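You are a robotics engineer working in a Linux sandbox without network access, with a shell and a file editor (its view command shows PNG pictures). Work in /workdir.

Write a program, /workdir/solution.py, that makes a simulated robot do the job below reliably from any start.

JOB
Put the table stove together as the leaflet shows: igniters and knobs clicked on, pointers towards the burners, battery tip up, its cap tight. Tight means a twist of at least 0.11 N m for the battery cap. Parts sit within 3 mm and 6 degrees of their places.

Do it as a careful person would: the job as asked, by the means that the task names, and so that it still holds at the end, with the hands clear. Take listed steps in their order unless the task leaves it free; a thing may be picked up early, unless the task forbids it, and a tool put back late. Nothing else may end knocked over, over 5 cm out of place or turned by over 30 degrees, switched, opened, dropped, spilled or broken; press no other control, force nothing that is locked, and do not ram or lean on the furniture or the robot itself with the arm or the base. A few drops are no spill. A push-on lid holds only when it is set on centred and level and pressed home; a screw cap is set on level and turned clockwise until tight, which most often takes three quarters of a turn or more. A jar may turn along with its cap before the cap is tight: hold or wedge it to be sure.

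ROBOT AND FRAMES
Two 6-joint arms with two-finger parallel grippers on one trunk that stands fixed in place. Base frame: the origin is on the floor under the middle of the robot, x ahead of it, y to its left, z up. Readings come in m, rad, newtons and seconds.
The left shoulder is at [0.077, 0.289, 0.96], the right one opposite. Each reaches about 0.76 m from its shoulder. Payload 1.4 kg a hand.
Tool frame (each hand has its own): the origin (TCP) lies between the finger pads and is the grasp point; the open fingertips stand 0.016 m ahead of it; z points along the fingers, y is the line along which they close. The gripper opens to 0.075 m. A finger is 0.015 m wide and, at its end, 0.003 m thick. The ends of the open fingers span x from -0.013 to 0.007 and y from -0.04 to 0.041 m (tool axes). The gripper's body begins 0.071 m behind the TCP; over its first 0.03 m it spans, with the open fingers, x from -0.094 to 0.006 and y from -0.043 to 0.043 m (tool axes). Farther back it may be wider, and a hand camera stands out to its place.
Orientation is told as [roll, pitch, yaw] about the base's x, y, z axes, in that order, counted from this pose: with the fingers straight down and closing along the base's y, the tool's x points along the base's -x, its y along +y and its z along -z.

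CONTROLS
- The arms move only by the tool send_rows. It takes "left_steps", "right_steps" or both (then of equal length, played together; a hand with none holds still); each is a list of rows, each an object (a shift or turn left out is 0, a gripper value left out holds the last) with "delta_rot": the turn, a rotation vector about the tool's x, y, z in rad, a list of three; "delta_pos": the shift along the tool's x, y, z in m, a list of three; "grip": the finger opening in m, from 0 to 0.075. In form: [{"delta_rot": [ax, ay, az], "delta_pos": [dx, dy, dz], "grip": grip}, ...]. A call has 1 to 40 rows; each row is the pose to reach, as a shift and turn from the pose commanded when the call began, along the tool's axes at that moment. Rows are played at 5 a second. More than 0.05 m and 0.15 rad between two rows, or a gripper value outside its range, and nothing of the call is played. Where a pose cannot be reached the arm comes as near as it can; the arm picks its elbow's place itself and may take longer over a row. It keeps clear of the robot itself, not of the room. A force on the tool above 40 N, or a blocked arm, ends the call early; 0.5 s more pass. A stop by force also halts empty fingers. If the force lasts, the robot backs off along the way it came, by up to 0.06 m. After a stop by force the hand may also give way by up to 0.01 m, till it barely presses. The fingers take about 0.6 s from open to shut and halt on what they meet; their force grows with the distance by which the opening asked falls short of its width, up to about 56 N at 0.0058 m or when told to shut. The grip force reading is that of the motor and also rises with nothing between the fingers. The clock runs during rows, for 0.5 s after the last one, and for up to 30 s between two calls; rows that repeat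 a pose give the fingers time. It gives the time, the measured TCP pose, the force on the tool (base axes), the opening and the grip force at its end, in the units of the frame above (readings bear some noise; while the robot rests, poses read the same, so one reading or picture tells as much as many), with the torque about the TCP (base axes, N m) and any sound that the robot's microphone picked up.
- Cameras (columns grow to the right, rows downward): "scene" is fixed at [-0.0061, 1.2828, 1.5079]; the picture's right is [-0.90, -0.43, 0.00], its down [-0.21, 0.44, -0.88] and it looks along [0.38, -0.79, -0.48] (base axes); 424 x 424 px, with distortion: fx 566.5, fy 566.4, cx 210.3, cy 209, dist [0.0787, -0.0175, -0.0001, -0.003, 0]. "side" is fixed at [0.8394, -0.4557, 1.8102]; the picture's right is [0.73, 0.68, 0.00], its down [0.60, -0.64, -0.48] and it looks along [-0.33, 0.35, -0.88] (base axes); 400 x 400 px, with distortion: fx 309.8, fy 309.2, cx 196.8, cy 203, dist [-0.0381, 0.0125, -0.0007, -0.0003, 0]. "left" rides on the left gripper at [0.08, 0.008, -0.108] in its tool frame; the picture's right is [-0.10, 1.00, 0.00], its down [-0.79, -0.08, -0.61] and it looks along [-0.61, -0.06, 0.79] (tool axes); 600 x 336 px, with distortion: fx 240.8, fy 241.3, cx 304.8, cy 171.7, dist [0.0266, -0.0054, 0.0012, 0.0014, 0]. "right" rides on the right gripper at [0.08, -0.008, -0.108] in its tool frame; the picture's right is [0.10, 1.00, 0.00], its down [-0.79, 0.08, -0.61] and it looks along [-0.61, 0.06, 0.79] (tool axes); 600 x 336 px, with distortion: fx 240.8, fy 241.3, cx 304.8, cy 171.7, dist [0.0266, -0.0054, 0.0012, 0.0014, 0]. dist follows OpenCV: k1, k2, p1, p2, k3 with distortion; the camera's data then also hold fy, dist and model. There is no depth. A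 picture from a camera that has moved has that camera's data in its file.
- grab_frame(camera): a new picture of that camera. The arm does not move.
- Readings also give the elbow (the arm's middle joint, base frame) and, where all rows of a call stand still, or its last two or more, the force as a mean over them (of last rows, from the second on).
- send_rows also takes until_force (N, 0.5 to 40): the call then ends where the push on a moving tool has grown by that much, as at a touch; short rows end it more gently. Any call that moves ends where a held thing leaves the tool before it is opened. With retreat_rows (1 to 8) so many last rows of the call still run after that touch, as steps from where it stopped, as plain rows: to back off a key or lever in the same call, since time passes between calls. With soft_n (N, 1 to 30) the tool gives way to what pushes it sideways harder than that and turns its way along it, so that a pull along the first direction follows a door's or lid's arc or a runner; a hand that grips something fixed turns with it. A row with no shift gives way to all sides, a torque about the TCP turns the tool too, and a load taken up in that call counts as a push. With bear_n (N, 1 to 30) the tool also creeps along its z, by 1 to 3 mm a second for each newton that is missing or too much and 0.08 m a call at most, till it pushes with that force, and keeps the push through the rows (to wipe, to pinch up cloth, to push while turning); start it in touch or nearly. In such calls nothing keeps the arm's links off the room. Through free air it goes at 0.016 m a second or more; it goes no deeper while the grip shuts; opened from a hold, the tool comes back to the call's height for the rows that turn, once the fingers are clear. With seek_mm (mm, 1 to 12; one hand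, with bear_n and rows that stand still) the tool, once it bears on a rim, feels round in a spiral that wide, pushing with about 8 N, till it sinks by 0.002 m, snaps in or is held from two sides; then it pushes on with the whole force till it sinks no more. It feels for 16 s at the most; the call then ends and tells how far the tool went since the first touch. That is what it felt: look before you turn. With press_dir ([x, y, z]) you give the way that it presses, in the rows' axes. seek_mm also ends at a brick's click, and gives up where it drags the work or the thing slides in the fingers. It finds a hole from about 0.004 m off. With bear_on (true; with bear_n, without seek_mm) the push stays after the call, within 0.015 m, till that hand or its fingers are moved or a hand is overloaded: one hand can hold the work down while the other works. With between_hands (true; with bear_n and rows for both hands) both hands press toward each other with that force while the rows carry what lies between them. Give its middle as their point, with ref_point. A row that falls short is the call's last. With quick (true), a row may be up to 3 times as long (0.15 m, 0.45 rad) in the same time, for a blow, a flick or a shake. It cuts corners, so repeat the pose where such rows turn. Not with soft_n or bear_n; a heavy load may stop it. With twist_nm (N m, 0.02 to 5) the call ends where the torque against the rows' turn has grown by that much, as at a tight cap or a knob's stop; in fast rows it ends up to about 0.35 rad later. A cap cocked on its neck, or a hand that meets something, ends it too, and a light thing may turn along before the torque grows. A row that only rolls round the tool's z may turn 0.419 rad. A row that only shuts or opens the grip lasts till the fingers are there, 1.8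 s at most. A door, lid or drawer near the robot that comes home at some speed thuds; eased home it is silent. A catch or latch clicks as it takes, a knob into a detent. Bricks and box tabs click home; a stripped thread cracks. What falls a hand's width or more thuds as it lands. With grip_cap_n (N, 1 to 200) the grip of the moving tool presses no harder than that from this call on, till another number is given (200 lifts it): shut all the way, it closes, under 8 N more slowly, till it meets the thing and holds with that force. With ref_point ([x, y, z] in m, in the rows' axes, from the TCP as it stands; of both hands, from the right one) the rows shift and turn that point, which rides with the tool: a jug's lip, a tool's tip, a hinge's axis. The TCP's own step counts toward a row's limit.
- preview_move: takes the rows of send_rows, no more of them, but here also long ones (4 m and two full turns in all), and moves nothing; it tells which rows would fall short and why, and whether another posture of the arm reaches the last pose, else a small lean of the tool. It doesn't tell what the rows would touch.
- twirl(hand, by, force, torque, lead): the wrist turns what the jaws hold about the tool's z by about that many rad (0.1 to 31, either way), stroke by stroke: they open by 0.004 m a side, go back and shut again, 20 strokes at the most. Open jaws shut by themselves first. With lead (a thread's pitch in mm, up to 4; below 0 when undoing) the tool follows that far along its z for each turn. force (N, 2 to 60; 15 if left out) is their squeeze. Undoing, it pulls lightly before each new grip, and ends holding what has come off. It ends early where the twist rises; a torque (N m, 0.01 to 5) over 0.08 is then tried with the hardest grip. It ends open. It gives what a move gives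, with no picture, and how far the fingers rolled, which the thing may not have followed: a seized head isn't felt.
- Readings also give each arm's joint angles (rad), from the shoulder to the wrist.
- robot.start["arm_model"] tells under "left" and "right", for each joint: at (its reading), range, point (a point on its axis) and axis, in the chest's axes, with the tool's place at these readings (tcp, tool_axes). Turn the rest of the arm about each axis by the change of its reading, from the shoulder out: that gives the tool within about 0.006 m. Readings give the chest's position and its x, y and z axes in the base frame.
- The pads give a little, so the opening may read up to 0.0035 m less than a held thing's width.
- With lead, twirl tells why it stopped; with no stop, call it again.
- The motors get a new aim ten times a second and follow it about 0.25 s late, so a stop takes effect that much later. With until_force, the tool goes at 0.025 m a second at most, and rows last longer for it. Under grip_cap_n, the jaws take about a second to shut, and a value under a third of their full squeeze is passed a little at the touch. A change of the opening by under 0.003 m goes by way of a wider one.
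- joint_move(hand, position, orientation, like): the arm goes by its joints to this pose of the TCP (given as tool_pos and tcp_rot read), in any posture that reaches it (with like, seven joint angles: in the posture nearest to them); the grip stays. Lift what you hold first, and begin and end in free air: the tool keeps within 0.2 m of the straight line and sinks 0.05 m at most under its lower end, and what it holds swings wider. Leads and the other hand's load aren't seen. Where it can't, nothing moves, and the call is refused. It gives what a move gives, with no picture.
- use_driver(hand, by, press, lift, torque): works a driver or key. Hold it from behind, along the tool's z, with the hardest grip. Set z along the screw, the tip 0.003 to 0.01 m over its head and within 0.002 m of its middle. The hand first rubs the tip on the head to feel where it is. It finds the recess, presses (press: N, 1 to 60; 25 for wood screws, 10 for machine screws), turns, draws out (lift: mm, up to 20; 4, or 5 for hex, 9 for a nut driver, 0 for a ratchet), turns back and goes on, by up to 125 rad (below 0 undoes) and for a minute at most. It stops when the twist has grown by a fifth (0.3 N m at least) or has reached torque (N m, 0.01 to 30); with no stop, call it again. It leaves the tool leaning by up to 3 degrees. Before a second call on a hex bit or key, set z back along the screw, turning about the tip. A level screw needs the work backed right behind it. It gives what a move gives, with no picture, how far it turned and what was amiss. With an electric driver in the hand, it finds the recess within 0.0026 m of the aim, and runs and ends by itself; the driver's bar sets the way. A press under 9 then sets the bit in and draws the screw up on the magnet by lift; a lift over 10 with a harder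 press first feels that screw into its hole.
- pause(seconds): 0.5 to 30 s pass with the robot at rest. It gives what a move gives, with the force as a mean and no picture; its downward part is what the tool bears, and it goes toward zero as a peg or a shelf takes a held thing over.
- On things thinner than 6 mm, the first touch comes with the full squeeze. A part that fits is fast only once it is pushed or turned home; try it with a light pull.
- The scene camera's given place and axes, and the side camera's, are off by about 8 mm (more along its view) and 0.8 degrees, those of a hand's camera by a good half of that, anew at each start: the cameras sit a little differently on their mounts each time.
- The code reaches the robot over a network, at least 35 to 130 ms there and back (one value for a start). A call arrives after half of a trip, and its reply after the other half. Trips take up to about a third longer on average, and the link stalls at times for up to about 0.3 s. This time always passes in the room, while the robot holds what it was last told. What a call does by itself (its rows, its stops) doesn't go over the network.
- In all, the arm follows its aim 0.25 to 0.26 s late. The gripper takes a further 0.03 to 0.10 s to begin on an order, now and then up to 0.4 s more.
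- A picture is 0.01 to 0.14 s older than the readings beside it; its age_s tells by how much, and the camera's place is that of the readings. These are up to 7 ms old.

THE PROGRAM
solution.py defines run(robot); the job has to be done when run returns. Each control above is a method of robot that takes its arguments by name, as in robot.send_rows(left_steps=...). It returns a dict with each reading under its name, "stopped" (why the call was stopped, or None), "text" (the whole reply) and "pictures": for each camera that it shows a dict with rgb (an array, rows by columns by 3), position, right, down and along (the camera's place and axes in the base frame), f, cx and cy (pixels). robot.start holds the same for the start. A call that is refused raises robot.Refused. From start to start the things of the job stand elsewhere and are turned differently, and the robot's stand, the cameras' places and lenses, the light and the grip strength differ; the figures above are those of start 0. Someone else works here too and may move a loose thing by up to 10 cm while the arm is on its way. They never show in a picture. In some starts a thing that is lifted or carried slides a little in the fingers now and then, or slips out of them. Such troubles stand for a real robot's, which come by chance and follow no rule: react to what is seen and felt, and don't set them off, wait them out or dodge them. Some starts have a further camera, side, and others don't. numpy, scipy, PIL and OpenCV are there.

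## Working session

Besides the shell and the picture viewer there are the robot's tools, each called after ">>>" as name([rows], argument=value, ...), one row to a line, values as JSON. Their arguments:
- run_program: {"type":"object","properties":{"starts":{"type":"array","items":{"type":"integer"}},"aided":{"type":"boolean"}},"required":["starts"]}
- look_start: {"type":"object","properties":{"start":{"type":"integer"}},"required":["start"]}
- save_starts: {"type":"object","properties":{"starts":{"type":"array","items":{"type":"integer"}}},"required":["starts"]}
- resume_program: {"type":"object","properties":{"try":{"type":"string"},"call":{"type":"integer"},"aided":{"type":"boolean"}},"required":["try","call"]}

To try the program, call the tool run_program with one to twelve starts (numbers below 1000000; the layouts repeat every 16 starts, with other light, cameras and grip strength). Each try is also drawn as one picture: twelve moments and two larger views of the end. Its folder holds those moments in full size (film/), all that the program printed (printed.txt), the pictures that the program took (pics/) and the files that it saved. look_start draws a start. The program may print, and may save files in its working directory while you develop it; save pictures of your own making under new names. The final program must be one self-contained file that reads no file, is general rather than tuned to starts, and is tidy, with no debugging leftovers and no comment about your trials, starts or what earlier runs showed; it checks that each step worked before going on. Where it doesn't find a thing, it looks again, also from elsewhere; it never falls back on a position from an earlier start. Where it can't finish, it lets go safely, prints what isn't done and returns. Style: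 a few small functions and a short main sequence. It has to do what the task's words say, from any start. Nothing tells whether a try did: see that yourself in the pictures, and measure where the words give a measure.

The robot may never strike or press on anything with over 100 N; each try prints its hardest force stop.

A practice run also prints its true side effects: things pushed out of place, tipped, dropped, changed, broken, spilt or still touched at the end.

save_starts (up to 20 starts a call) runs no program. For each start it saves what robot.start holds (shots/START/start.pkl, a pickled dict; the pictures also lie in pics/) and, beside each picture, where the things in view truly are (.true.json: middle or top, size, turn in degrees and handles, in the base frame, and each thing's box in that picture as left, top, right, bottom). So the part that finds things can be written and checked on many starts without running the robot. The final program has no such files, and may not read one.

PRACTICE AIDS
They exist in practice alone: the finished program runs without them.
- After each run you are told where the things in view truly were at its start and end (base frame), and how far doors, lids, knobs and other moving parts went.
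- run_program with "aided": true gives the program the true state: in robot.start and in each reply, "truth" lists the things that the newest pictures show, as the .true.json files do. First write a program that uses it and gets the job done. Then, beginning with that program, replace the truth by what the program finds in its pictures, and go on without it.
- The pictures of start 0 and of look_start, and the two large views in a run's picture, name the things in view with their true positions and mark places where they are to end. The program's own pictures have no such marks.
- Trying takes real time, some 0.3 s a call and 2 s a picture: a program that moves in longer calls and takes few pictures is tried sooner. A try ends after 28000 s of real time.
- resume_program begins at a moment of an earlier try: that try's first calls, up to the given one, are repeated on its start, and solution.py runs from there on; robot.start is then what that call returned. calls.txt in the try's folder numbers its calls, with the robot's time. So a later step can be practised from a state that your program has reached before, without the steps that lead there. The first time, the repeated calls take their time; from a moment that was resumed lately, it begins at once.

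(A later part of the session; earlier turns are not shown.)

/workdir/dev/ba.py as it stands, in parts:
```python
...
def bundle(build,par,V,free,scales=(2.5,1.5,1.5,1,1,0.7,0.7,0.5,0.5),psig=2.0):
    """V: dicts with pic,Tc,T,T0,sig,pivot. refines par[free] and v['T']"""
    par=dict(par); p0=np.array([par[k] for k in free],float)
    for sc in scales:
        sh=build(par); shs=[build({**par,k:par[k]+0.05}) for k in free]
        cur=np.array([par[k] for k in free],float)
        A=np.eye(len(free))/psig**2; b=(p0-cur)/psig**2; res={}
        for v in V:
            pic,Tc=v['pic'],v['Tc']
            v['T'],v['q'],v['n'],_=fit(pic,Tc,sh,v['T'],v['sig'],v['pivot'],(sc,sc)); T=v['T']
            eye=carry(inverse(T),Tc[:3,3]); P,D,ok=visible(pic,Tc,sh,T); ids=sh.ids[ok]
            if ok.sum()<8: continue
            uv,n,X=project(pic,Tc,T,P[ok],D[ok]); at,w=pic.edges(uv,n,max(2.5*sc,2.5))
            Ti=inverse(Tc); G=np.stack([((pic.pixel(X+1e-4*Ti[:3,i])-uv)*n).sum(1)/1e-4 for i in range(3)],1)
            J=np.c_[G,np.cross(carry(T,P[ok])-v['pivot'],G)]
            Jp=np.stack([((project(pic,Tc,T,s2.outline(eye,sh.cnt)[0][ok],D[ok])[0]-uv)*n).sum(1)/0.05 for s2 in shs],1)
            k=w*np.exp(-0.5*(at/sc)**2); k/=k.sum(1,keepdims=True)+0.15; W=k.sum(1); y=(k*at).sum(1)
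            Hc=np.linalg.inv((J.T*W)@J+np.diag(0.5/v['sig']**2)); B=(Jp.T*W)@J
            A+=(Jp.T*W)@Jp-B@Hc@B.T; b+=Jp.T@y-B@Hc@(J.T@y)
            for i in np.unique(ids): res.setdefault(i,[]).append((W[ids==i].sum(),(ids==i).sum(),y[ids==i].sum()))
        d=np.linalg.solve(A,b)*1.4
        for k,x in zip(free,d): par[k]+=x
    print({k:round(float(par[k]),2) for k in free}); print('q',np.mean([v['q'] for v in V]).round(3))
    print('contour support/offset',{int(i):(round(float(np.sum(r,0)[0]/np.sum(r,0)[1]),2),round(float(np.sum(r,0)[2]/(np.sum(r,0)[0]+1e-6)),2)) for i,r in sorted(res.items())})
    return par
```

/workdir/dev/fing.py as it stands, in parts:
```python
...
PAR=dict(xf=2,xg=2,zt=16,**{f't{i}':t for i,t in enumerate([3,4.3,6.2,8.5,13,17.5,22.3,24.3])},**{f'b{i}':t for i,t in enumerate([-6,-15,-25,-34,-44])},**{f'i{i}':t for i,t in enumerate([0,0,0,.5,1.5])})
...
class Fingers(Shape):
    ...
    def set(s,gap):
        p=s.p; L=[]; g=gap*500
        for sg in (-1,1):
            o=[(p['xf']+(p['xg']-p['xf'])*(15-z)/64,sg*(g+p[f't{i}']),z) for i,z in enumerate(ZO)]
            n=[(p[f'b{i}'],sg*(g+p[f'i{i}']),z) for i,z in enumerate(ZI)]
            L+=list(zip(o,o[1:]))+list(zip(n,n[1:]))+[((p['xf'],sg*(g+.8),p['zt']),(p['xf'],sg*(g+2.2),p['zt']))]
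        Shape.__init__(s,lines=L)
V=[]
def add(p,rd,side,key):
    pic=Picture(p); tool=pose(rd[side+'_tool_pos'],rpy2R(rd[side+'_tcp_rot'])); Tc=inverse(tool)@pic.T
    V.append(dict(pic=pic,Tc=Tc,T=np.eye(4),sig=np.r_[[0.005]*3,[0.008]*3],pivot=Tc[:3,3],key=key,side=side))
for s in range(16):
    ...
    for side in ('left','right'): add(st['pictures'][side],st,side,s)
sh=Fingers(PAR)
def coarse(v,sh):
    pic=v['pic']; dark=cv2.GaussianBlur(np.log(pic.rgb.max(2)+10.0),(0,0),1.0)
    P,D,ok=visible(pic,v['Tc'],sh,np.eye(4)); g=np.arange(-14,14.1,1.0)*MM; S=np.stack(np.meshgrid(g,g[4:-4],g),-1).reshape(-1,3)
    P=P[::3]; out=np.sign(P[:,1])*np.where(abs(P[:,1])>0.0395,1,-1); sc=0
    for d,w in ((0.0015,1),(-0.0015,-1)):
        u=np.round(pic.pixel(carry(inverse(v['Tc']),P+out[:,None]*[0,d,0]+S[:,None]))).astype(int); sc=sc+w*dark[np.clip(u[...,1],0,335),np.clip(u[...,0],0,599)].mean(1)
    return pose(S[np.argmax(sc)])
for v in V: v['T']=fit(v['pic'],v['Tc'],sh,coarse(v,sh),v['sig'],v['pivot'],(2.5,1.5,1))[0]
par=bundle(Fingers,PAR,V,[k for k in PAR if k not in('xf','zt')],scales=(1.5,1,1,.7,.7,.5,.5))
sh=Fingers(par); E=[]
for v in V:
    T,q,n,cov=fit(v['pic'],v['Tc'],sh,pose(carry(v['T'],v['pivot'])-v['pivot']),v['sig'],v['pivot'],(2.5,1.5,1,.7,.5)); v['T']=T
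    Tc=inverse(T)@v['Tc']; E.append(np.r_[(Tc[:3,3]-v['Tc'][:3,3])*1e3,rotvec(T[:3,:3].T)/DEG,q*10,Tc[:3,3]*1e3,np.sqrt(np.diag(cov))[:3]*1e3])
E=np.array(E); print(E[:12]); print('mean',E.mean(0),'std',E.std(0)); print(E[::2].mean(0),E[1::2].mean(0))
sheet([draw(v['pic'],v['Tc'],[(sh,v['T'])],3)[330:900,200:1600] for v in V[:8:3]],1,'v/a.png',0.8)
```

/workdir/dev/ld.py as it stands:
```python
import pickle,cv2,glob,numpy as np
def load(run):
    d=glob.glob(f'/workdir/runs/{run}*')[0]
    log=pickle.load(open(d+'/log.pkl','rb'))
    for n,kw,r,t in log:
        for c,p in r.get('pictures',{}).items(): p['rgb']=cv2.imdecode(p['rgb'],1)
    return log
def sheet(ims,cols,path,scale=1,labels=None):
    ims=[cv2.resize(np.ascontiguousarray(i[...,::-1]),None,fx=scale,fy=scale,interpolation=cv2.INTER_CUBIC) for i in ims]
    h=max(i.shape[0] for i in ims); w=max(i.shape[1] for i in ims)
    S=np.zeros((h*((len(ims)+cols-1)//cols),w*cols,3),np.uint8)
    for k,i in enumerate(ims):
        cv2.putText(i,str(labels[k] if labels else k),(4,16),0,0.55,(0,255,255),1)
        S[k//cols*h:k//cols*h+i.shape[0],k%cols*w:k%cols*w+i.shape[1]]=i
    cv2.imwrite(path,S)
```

View /workdir/v/a.png

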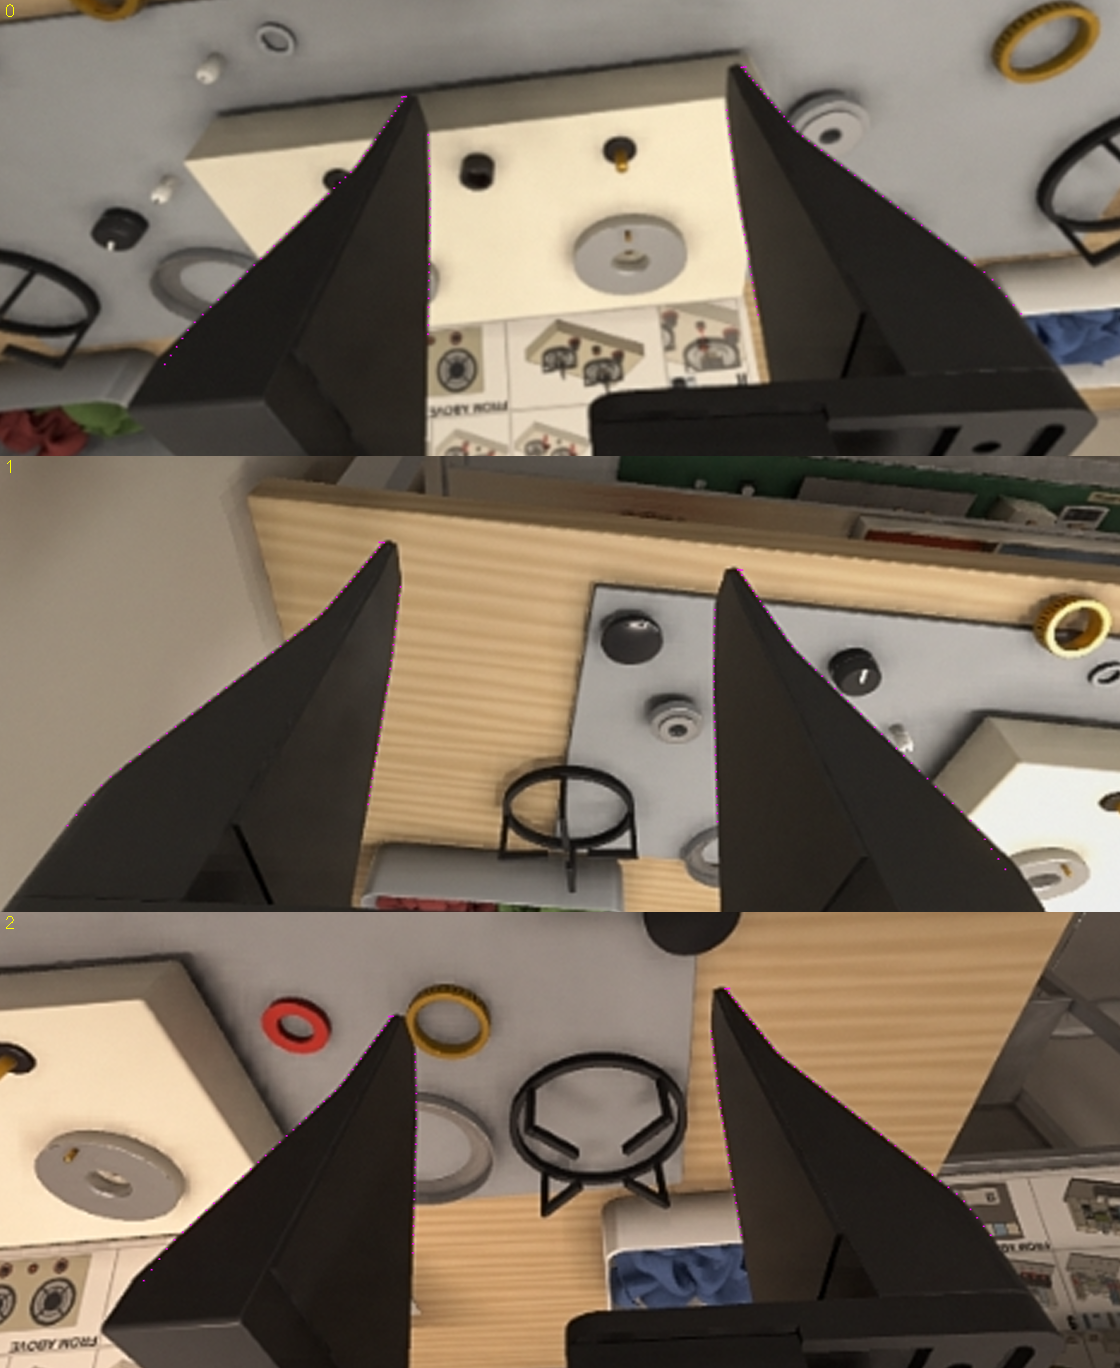

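```bash
cd /workdir && python3 - <<'EOF'
s=open('dev/ba.py').read()
s=s.replace("            pic,Tc=v['pic'],v['Tc']\n","            pic,Tc=v['pic'],v['Tc']\n            if 'arg' in v:\n                for s2 in shs+[sh]: s2.set(v['arg'])\n")
s=s.replace("W=k.sum(1); y=(k*at).sum(1)","k*=v.get('w',1); W=k.sum(1); y=(k*at).sum(1)")
open('dev/ba.py','w').write(s)
s=open('dev/fing.py').read()
s=s.replace("key=key,side=side))","key=key,side=side,arg=rd[side+'_finger_gap']))")
s=s.replace("sh=Fingers(PAR)\n","""for run in ('004_start31','004_start47'):
    st=load(run)[0][2]
    for side in ('left','right'): add(st['pictures'][side],st,side,run)
N=len(V)
log=load('005_start15')
for i,(n,kw,r,t) in enumerate(log):
    if n=='note' and kw[0]=='gap':
        (side,p),=log[i+1][2]['pictures'].items()
        if log[i-1][2][side+'_finger_gap']>0.01: add(p,log[i-1][2],side,'gap'); V[-1]['w']=3
PAR.update(xf=4.5,xg=4.5,t0=3,t1=3.9,t2=5.1,t3=6.9,t4=9.7,t5=15,t6=20,t7=23,b0=-5.5,b1=-11.5,b2=-21,b3=-28.5,b4=-37.5,i2=0.2,i3=.5,i4=1.1)
sh=Fingers(PAR)
""")
s=s.replace("abs(P[:,1])>0.0395","abs(P[:,1])>v['arg']/2+0.002").replace("    pic=v['pic']; dark","    sh.set(v['arg']); pic=v['pic']; dark")
s=s.replace("('xf','zt')],scales=(1.5,1,1,.7,.7,.5,.5))","('xf','zt','i0','i1')],scales=(1.5,1,1,.7,.7,.5,.5,.5,.5),psig=4)")
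s=s.replace("    T,q,n,cov=fit","    sh.set(v['arg']); T,q,n,cov=fit").replace("print(E[:12]); print('mean'","print(E[N:]); print(E[[4,5,10,11,16,17,30,31]]); E=E[:N]; print('mean'")
open('dev/fing.py','w').write(s)
EOF
time python3 dev/fing.py
```

```text
{'xg': 1.04, 't0': 2.95, 't1': 4.46, 't2': 6.21, 't3': 7.83, 't4': 12.33, 't5': 18.07, 't6': 23.79, 't7': 26.56, 'b0': -6.72, 'b1': -12.43, 'b2': -20.55, 'b3': -29.59, 'b4': -39.11, 'i2': 0.08, 'i3': 0.85, 'i4': 1.52}
q 0.949
contour support/offset {0: (1.11, 0.02), 1: (1.08, 0.0), 2: (1.08, 0.07), 3: (1.09, -0.05), 4: (1.09, 0.02), 5: (1.1, -0.03), 6: (1.01, 0.03), 7: (1.07, 0.01), 8: (1.08, -0.04), 9: (1.09, 0.01), 10: (1.09, -0.0), 11: (1.06, 0.03), 12: (1.08, 0.02), 13: (1.1, 0.04), 14: (1.08, -0.06), 15: (1.1, 0.08), 16: (1.1, -0.02), 17: (1.11, 0.03), 18: (1.03, -0.05), 19: (1.06, 0.01), 20: (1.08, 0.0), 21: (1.09, -0.04), 22: (1.08, 0.01), 23: (1.1, -0.02)}
[[   3.5    1.2   -8.9    0.5    0.1    0.     9.8   82.6   10.  -116.1    0.3    0.9    0.4]
 [   4.     1.3   -7.9    0.5   -0.2    0.     9.7   83.3   10.1 -115.1    0.4    0.7    0.5]
 [   6.3    1.5   -8.4    0.6   -0.9    0.1    9.7   85.5   10.5 -115.5    0.5    0.6    0.8]
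 [   2.3   -1.5   -1.    -0.6    0.2    0.2    9.8   81.6  -10.  -109.8    0.3    0.8    0.4]
 [   3.1   -1.5   -1.    -0.7   -0.1    0.     9.7   82.7  -10.3 -109.5    0.3    0.7    0.5]
 [   4.1   -1.3    0.7   -0.8   -0.6    0.2    9.5   83.7  -10.  -107.9    0.5    0.5    0.7]]
[[  -5.2    0.4    4.1    0.4   -0.3    0.2    9.3   75.3    6.3 -103.9    0.3    0.9    0.3]
 [   5.    -6.7    2.    -0.4   -0.2   -0.4    9.7   85.   -13.5 -106.6    0.3    0.8    0.4]
 [  -2.4   -1.7    0.6   -0.     0.2    0.     9.6   78.2    7.2 -107.4    0.3    0.8    0.3]
 [  -7.    -3.3    1.6   -0.3    0.7   -0.1    9.7   72.3  -11.5 -106.9    0.3    0.8    0.3]
 [   5.     1.2    1.5   -0.2    0.5    0.2    9.3   84.    10.1 -106.2    0.3    0.8    0.4]
 [   2.1    0.6    6.1   -0.3    0.    -0.3    9.2   82.1   -8.2 -102.5    0.3    0.8    0.3]
 [   3.8    0.9   -8.6    0.4    0.2    0.     9.4   82.6   10.  -116.2    0.3    0.9    0.4]
 [   1.3   -1.4   -1.2   -0.6    0.3    0.1    9.5   81.7   -9.9 -109.7    0.3    0.8    0.4]]
mean [  -1.6    0.1    0.8   -0.1    0.3   -0.     9.4   78.2    0.  -107.4    0.3    0.8    0.3] std [ 3.8  3.8  4.6  0.4  0.3  0.2  0.2  3.8 10.1  4.5  0.   0.   0. ]
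[  -1.9    1.8   -0.3    0.3    0.3    0.1    9.4   77.9    9.6 -108.1    0.3    0.8    0.3] [  -1.3   -1.7    1.8   -0.4    0.2   -0.1    9.4   78.6   -9.6 -106.8    0.3    0.8    0.3]
real	0m12.434s
user	0m11.373s
sys	0m1.101s
```

```bash
cd /workdir; ls -la . dev src runs; wc -l dev/*.py src/*.py
```

```text
.:
total 48
drwxr-xr-x  9 agent agent 4096 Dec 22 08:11 .
drwxr-xr-x 22 root  root  4096 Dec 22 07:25 ..
drwxr-xr-x  2 agent agent 4096 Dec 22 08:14 dev
drwxr-xr-x  2 agent agent 4096 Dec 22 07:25 pics
drwxr-xr-x 13 agent agent 4096 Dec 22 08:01 runs
drwxr-xr-x 18 agent agent 4096 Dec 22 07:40 shots
-rw-r--r--  1 agent agent 5196 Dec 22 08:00 solution.py
drwxr-xr-x  2 agent agent 4096 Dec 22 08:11 src
drwxr-xr-x  3 agent agent 4096 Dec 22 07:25 start0
drwxr-xr-x  2 agent agent 4096 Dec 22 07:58 v

dev:
total 348
drwxr-xr-x 2 agent agent   4096 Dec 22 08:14 .
drwxr-xr-x 9 agent agent   4096 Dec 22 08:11 ..
-rw-r--r-- 1 agent agent    628 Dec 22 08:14 a1.py
-rw-r--r-- 1 agent agent   1922 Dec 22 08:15 ba.py
-rw-r--r-- 1 agent agent   1206 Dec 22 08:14 base.py
-rw-r--r-- 1 agent agent 170754 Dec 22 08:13 cal_data.pkl
-rw-r--r-- 1 agent agent   2527 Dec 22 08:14 calib0.py
-rw-r--r-- 1 agent agent   1659 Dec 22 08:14 calib1.py
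-rw-r--r-- 1 agent agent   3195 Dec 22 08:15 fing.py
-rw-r--r-- 1 agent agent   1349 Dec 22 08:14 kin.py
-rw-r--r-- 1 agent agent    772 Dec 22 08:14 ld.py
-rw-r--r-- 1 agent agent    651 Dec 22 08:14 logw.py
-rw-r--r-- 1 agent agent   1218 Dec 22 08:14 reach.py
-rw-r--r-- 1 agent agent    473 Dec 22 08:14 sh.py
-rw-r--r-- 1 agent agent   3102 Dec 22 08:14 stove_ba.py
-rw-r--r-- 1 agent agent  29093 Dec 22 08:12 stove_fits.pkl
-rw-r--r-- 1 agent agent  81368 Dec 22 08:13 stove_fits2.pkl
-rw-r--r-- 1 agent agent    835 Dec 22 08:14 t.py
-rw-r--r-- 1 agent agent   5222 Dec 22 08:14 vis0.py

runs:
total 52
drwxr-xr-x 13 agent agent 4096 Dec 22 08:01 .
drwxr-xr-x  9 agent agent 4096 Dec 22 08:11 ..
drwxr-xr-x  4 agent agent 4096 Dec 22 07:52 002_start10
drwxr-xr-x  4 agent agent 4096 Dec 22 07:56 003_start0
drwxr-xr-x  4 agent agent 4096 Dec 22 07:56 003_start15
drwxr-xr-x  4 agent agent 4096 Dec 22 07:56 003_start2
drwxr-xr-x  4 agent agent 4096 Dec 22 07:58 004_start15
drwxr-xr-x  4 agent agent 4096 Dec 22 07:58 004_start31
drwxr-xr-x  4 agent agent 4096 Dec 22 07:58 004_start47
drwxr-xr-x  4 agent agent 4096 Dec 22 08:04 005_start15
drwxr-xr-x  4 agent agent 4096 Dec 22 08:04 005_start2
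drwxr-xr-x  4 agent agent 4096 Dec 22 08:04 005_start5
drwxr-xr-x  4 agent agent 4096 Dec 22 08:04 005_start8

src:
total 12
drwxr-xr-x 2 agent agent 4096 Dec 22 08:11 .
drwxr-xr-x 9 agent agent 4096 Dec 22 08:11 ..
-rw-r--r-- 1 agent agent 1292 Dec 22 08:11 10_geometry.py
   11 dev/a1.py
   28 dev/ba.py
   22 dev/base.py
   35 dev/calib0.py
   24 dev/calib1.py
   48 dev/fing.py
   28 dev/kin.py
   15 dev/ld.py
   14 dev/logw.py
   19 dev/reach.py
   11 dev/sh.py
   43 dev/stove_ba.py
   15 dev/t.py
   86 dev/vis0.py
   61 src/10_geometry.py
  460 total
```

```bash
cd /workdir; cat src/10_geometry.py dev/vis0.py
```

```text
import numpy as np
import cv2
from scipy import ndimage
from scipy.spatial.transform import Rotation

MM = 0.001
DEG = np.pi / 180
UP = np.array([0.0, 0.0, 1.0])
FINGERS_DOWN = np.diag([-1.0, 1.0, -1.0])


# ---------------------------------------------------------------- poses (4 x 4 matrices)

def pose(at=(0, 0, 0), turn=(0, 0, 0)):
    T = np.eye(4)
    T[:3, :3] = cv2.Rodrigues(np.array(turn, float))[0] if np.ndim(turn) == 1 else turn
    T[:3, 3] = at
    return T


def rotvec(R):
    return Rotation.from_matrix(R).as_rotvec()


def inverse(T):
    return pose(-T[:3, :3].T @ T[:3, 3], T[:3, :3].T)


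def carry(T, points):
    return np.asarray(points) @ T[:3, :3].T + T[:3, 3]


def shifted(T, by):
    return pose(by) @ T


def nudged(T, step, pivot):
    """T after a shift (step[:3]) and a turn (step[3:]) about the pivot."""
    return pose(pivot + step[:3], step[3:]) @ pose(-pivot) @ T


def unit(v):
    return v / np.maximum(np.linalg.norm(v, axis=-1, keepdims=True), 1e-12)


def wrapped(angle, period=2 * np.pi):
    return (angle + period / 2) % period - period / 2


def tilt_of(T):
    return np.arccos(np.clip(T[2, 2], -1, 1))


def yaw_of(T):
    return np.arctan2(T[1, 0] - T[0, 1], T[0, 0] + T[1, 1])


def upright(T):
    return pose(T[:3, 3], UP * yaw_of(T))


exec(open('/workdir/src/10_geometry.py').read())
class Shape:
    """rings: (r,z[,x,y]); walls: (r,z0,z1[,x,y]); layers: (rin,rout,z0,z1[,x,y]); lines: (a,b)"""
    def __init__(s,rings=(),walls=(),layers=(),lines=()):
        pad=lambda rows,n:np.array([list(r)+[0]*(n-len(r)) for r in rows],float).reshape(-1,n)*MM
        s.rings=pad(rings,4); s.walls=pad(walls,5); s.layers=pad(layers,6); s.lines=np.array(lines,float).reshape(-1,2,3)*MM
    def outline(s,eye,counts=None):
        P=[];D=[];ids=[]; cnt=[]
        def num(length,at):
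            n=int(np.clip(length/np.linalg.norm(eye-at)*240/3,3,70)) if counts is None else counts[len(cnt)]
            cnt.append(n); return n
        for r,z,x,y in s.rings:
            n=num(6.3*r,[x,y,z]); a=(np.arange(n)+.5)*2*np.pi/n
            P.append(np.c_[x+r*np.cos(a),y+r*np.sin(a),z+0*a]); D.append(np.c_[-np.sin(a),np.cos(a),0*a])
        lines=list(s.lines)
        for r,z0,z1,x,y in s.walls:
            az=np.arctan2(eye[1]-y,eye[0]-x); h=np.arccos(min(r/np.hypot(eye[0]-x,eye[1]-y),1))
            for a in (az-h,az+h): lines.append(np.array([[x+r*np.cos(a),y+r*np.sin(a),z] for z in (z0,z1)]))
        for a,b in lines:
            n=num(np.linalg.norm(b-a),(a+b)/2); t=(np.arange(n)[:,None]+.5)/n
            P.append(a+t*(b-a)); D.append(unit(b-a)+0*t)
        s.cnt=cnt; s.ids=np.repeat(np.arange(len(cnt)),cnt)
        return np.vstack(P),np.vstack(D)
    def hides(s,P,eye,tol=0.0004):
        hid=np.zeros(len(P),bool); d=eye-P; dz=np.where(abs(d[:,2])<1e-9,1e-9,d[:,2]); dd=(d[:,:2]**2).sum(1)+1e-12
        for rin,rout,z0,z1,x,y in s.layers:
            ta,tb=(z0+tol-P[:,2])/dz,(z1-tol-P[:,2])/dz
            t0,t1=np.maximum(np.minimum(ta,tb),0),np.minimum(np.maximum(ta,tb),1)
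            o=P[:,:2]-[x,y]; rad=lambda t:np.linalg.norm(o+t[:,None]*d[:,:2],axis=1)
            near=rad(np.clip(-(o*d[:,:2]).sum(1)/dd,t0,t1))
            hid|=(t0<t1)&(near<rout-tol)&(np.maximum(rad(t0),rad(t1))>rin+tol)
        return hid
class Picture:
    def __init__(s,p):
        s.p=p; s.rgb=p['rgb']; s.h,s.w=s.rgb.shape[:2]
        im=s.rgb.astype(np.float32)
        s.gx=ndimage.gaussian_filter(im,(0.8,0.8,0),order=(0,1,0)); s.gy=ndimage.gaussian_filter(im,(0.8,0.8,0),order=(1,0,0))
        s.T=pose(p['position'],Rotation.from_matrix(np.array([p['right'],p['down'],p['along']]).T).as_matrix())
        s.free=np.ones((s.h,s.w),bool)
    def pixel(s,X):
        p=s.p; z=np.maximum(X[...,2],0.01); x=X[...,0]/z; y=X[...,1]/z; k1,k2,p1,p2,_=p['dist']; r2=np.minimum(x*x+y*y,3); d=1+k1*r2+k2*r2*r2
        return np.stack([p['f']*(x*d+2*p1*x*y+p2*(r2+2*x*x))+p['cx'],p['fy']*(y*d+p1*(r2+2*y*y)+2*p2*x*y)+p['cy']],-1)
    def usable(s,uv):
        u,v=np.round(uv).astype(int).T; ok=(u>2)&(u<s.w-3)&(v>3)&(v<s.h-3)
        return ok&s.free[np.clip(v,0,s.h-1),np.clip(u,0,s.w-1)]
    def strength(s,uv,n,offs):
        pts=(uv[:,None]+offs[None,:,None]*n[:,None]).astype(np.float32)
        gx,gy=(cv2.remap(g,pts[...,0],pts[...,1],cv2.INTER_CUBIC,borderMode=cv2.BORDER_REPLICATE) for g in (s.gx,s.gy))
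        nx,ny=n[:,0,None,None],n[:,1,None,None]
        return np.linalg.norm(gx*nx+gy*ny,axis=-1),np.linalg.norm(gy*nx-gx*ny,axis=-1)
    def edges(s,uv,n,reach,K=3):
        offs=np.arange(-reach,reach+0.01,0.5); a,c=s.strength(uv,n,offs)
        l,m,r=a[:,:-2],a[:,1:-1],a[:,2:]
        pk=np.where((m>=l)&(m>r),np.maximum(m-1.3*c[:,1:-1],0),0)
        at=offs[1:-1]+0.25*(l-r)/np.minimum(l-2*m+r,-1e-6)
        top=np.argsort(-pk,1)[:,:K]; pk=np.take_along_axis(pk,top,1)
        w=pk**2/(pk**2+3.0**2)*(pk/(pk[:,:1]+1e-6))**0.5
        return np.take_along_axis(at,top,1),w
def project(pic,Tc,T,P,D):
    M=inverse(Tc)@T; X=carry(M,P); uv=pic.pixel(X); t=unit(pic.pixel(X+1e-4*D@M[:3,:3].T)-uv)
    return uv,np.c_[-t[:,1],t[:,0]],X
def visible(pic,Tc,shape,T):
    eye=carry(inverse(T),Tc[:3,3]); P,D=shape.outline(eye); uv,n,X=project(pic,Tc,T,P,D)
    ok=pic.usable(uv)&(X[:,2]>0.02)&~shape.hides(P,eye)
    return P,D,ok
def fit(pic,Tc,shape,T0,sig,pivot,scales=(6,4,2.5,1.5,1,0.7,0.5)):
    x=np.zeros(6); Ti=inverse(Tc)
    for sc in scales:
        T=nudged(T0,x,pivot); P,D,ok=visible(pic,Tc,shape,T); P=P[ok];D=D[ok]
        if len(P)<6: return T,0,0,None
        uv,n,X=project(pic,Tc,T,P,D); at,w=pic.edges(uv,n,max(2.5*sc,2.5))
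        W=carry(T,P); G=np.stack([((pic.pixel(X+1e-4*Ti[:3,i])-uv)*n).sum(1)/1e-4 for i in range(3)],1)
        J=np.c_[G,np.cross(W-pivot-x[:3],G)]; dx=np.zeros(6)
        for it in range(4):
            r=at-(J@dx)[:,None]; k=w*np.exp(-0.5*(r/sc)**2); k/=k.sum(1,keepdims=True)+0.15
            H=(J.T*k.sum(1))@J/max(sc,0.7)**2+np.diag(1/sig**2)
            dx=np.linalg.solve(H,J.T@(k*at).sum(1)/max(sc,0.7)**2-x/sig**2)
        x+=dx
    r=at-(J@dx)[:,None]
    return nudged(T0,x,pivot),(w*np.exp(-0.5*(r/0.7)**2)).max(1).mean(),len(P),np.linalg.inv(H)
def draw(pic,Tc,items,k=3,box=None):
    im=cv2.resize(pic.rgb,None,fx=k,fy=k,interpolation=cv2.INTER_CUBIC)
    for shape,T in items:
        P,D,ok=visible(pic,Tc,shape,T); uv=project(pic,Tc,T,P,D)[0][ok]
        for u in (uv+0.5)*k-0.5: cv2.circle(im,tuple(np.round(u*16).astype(int)),int(16*max(0.6,k/5)),(255,0,255),-1,cv2.LINE_AA,4)
    return im
```

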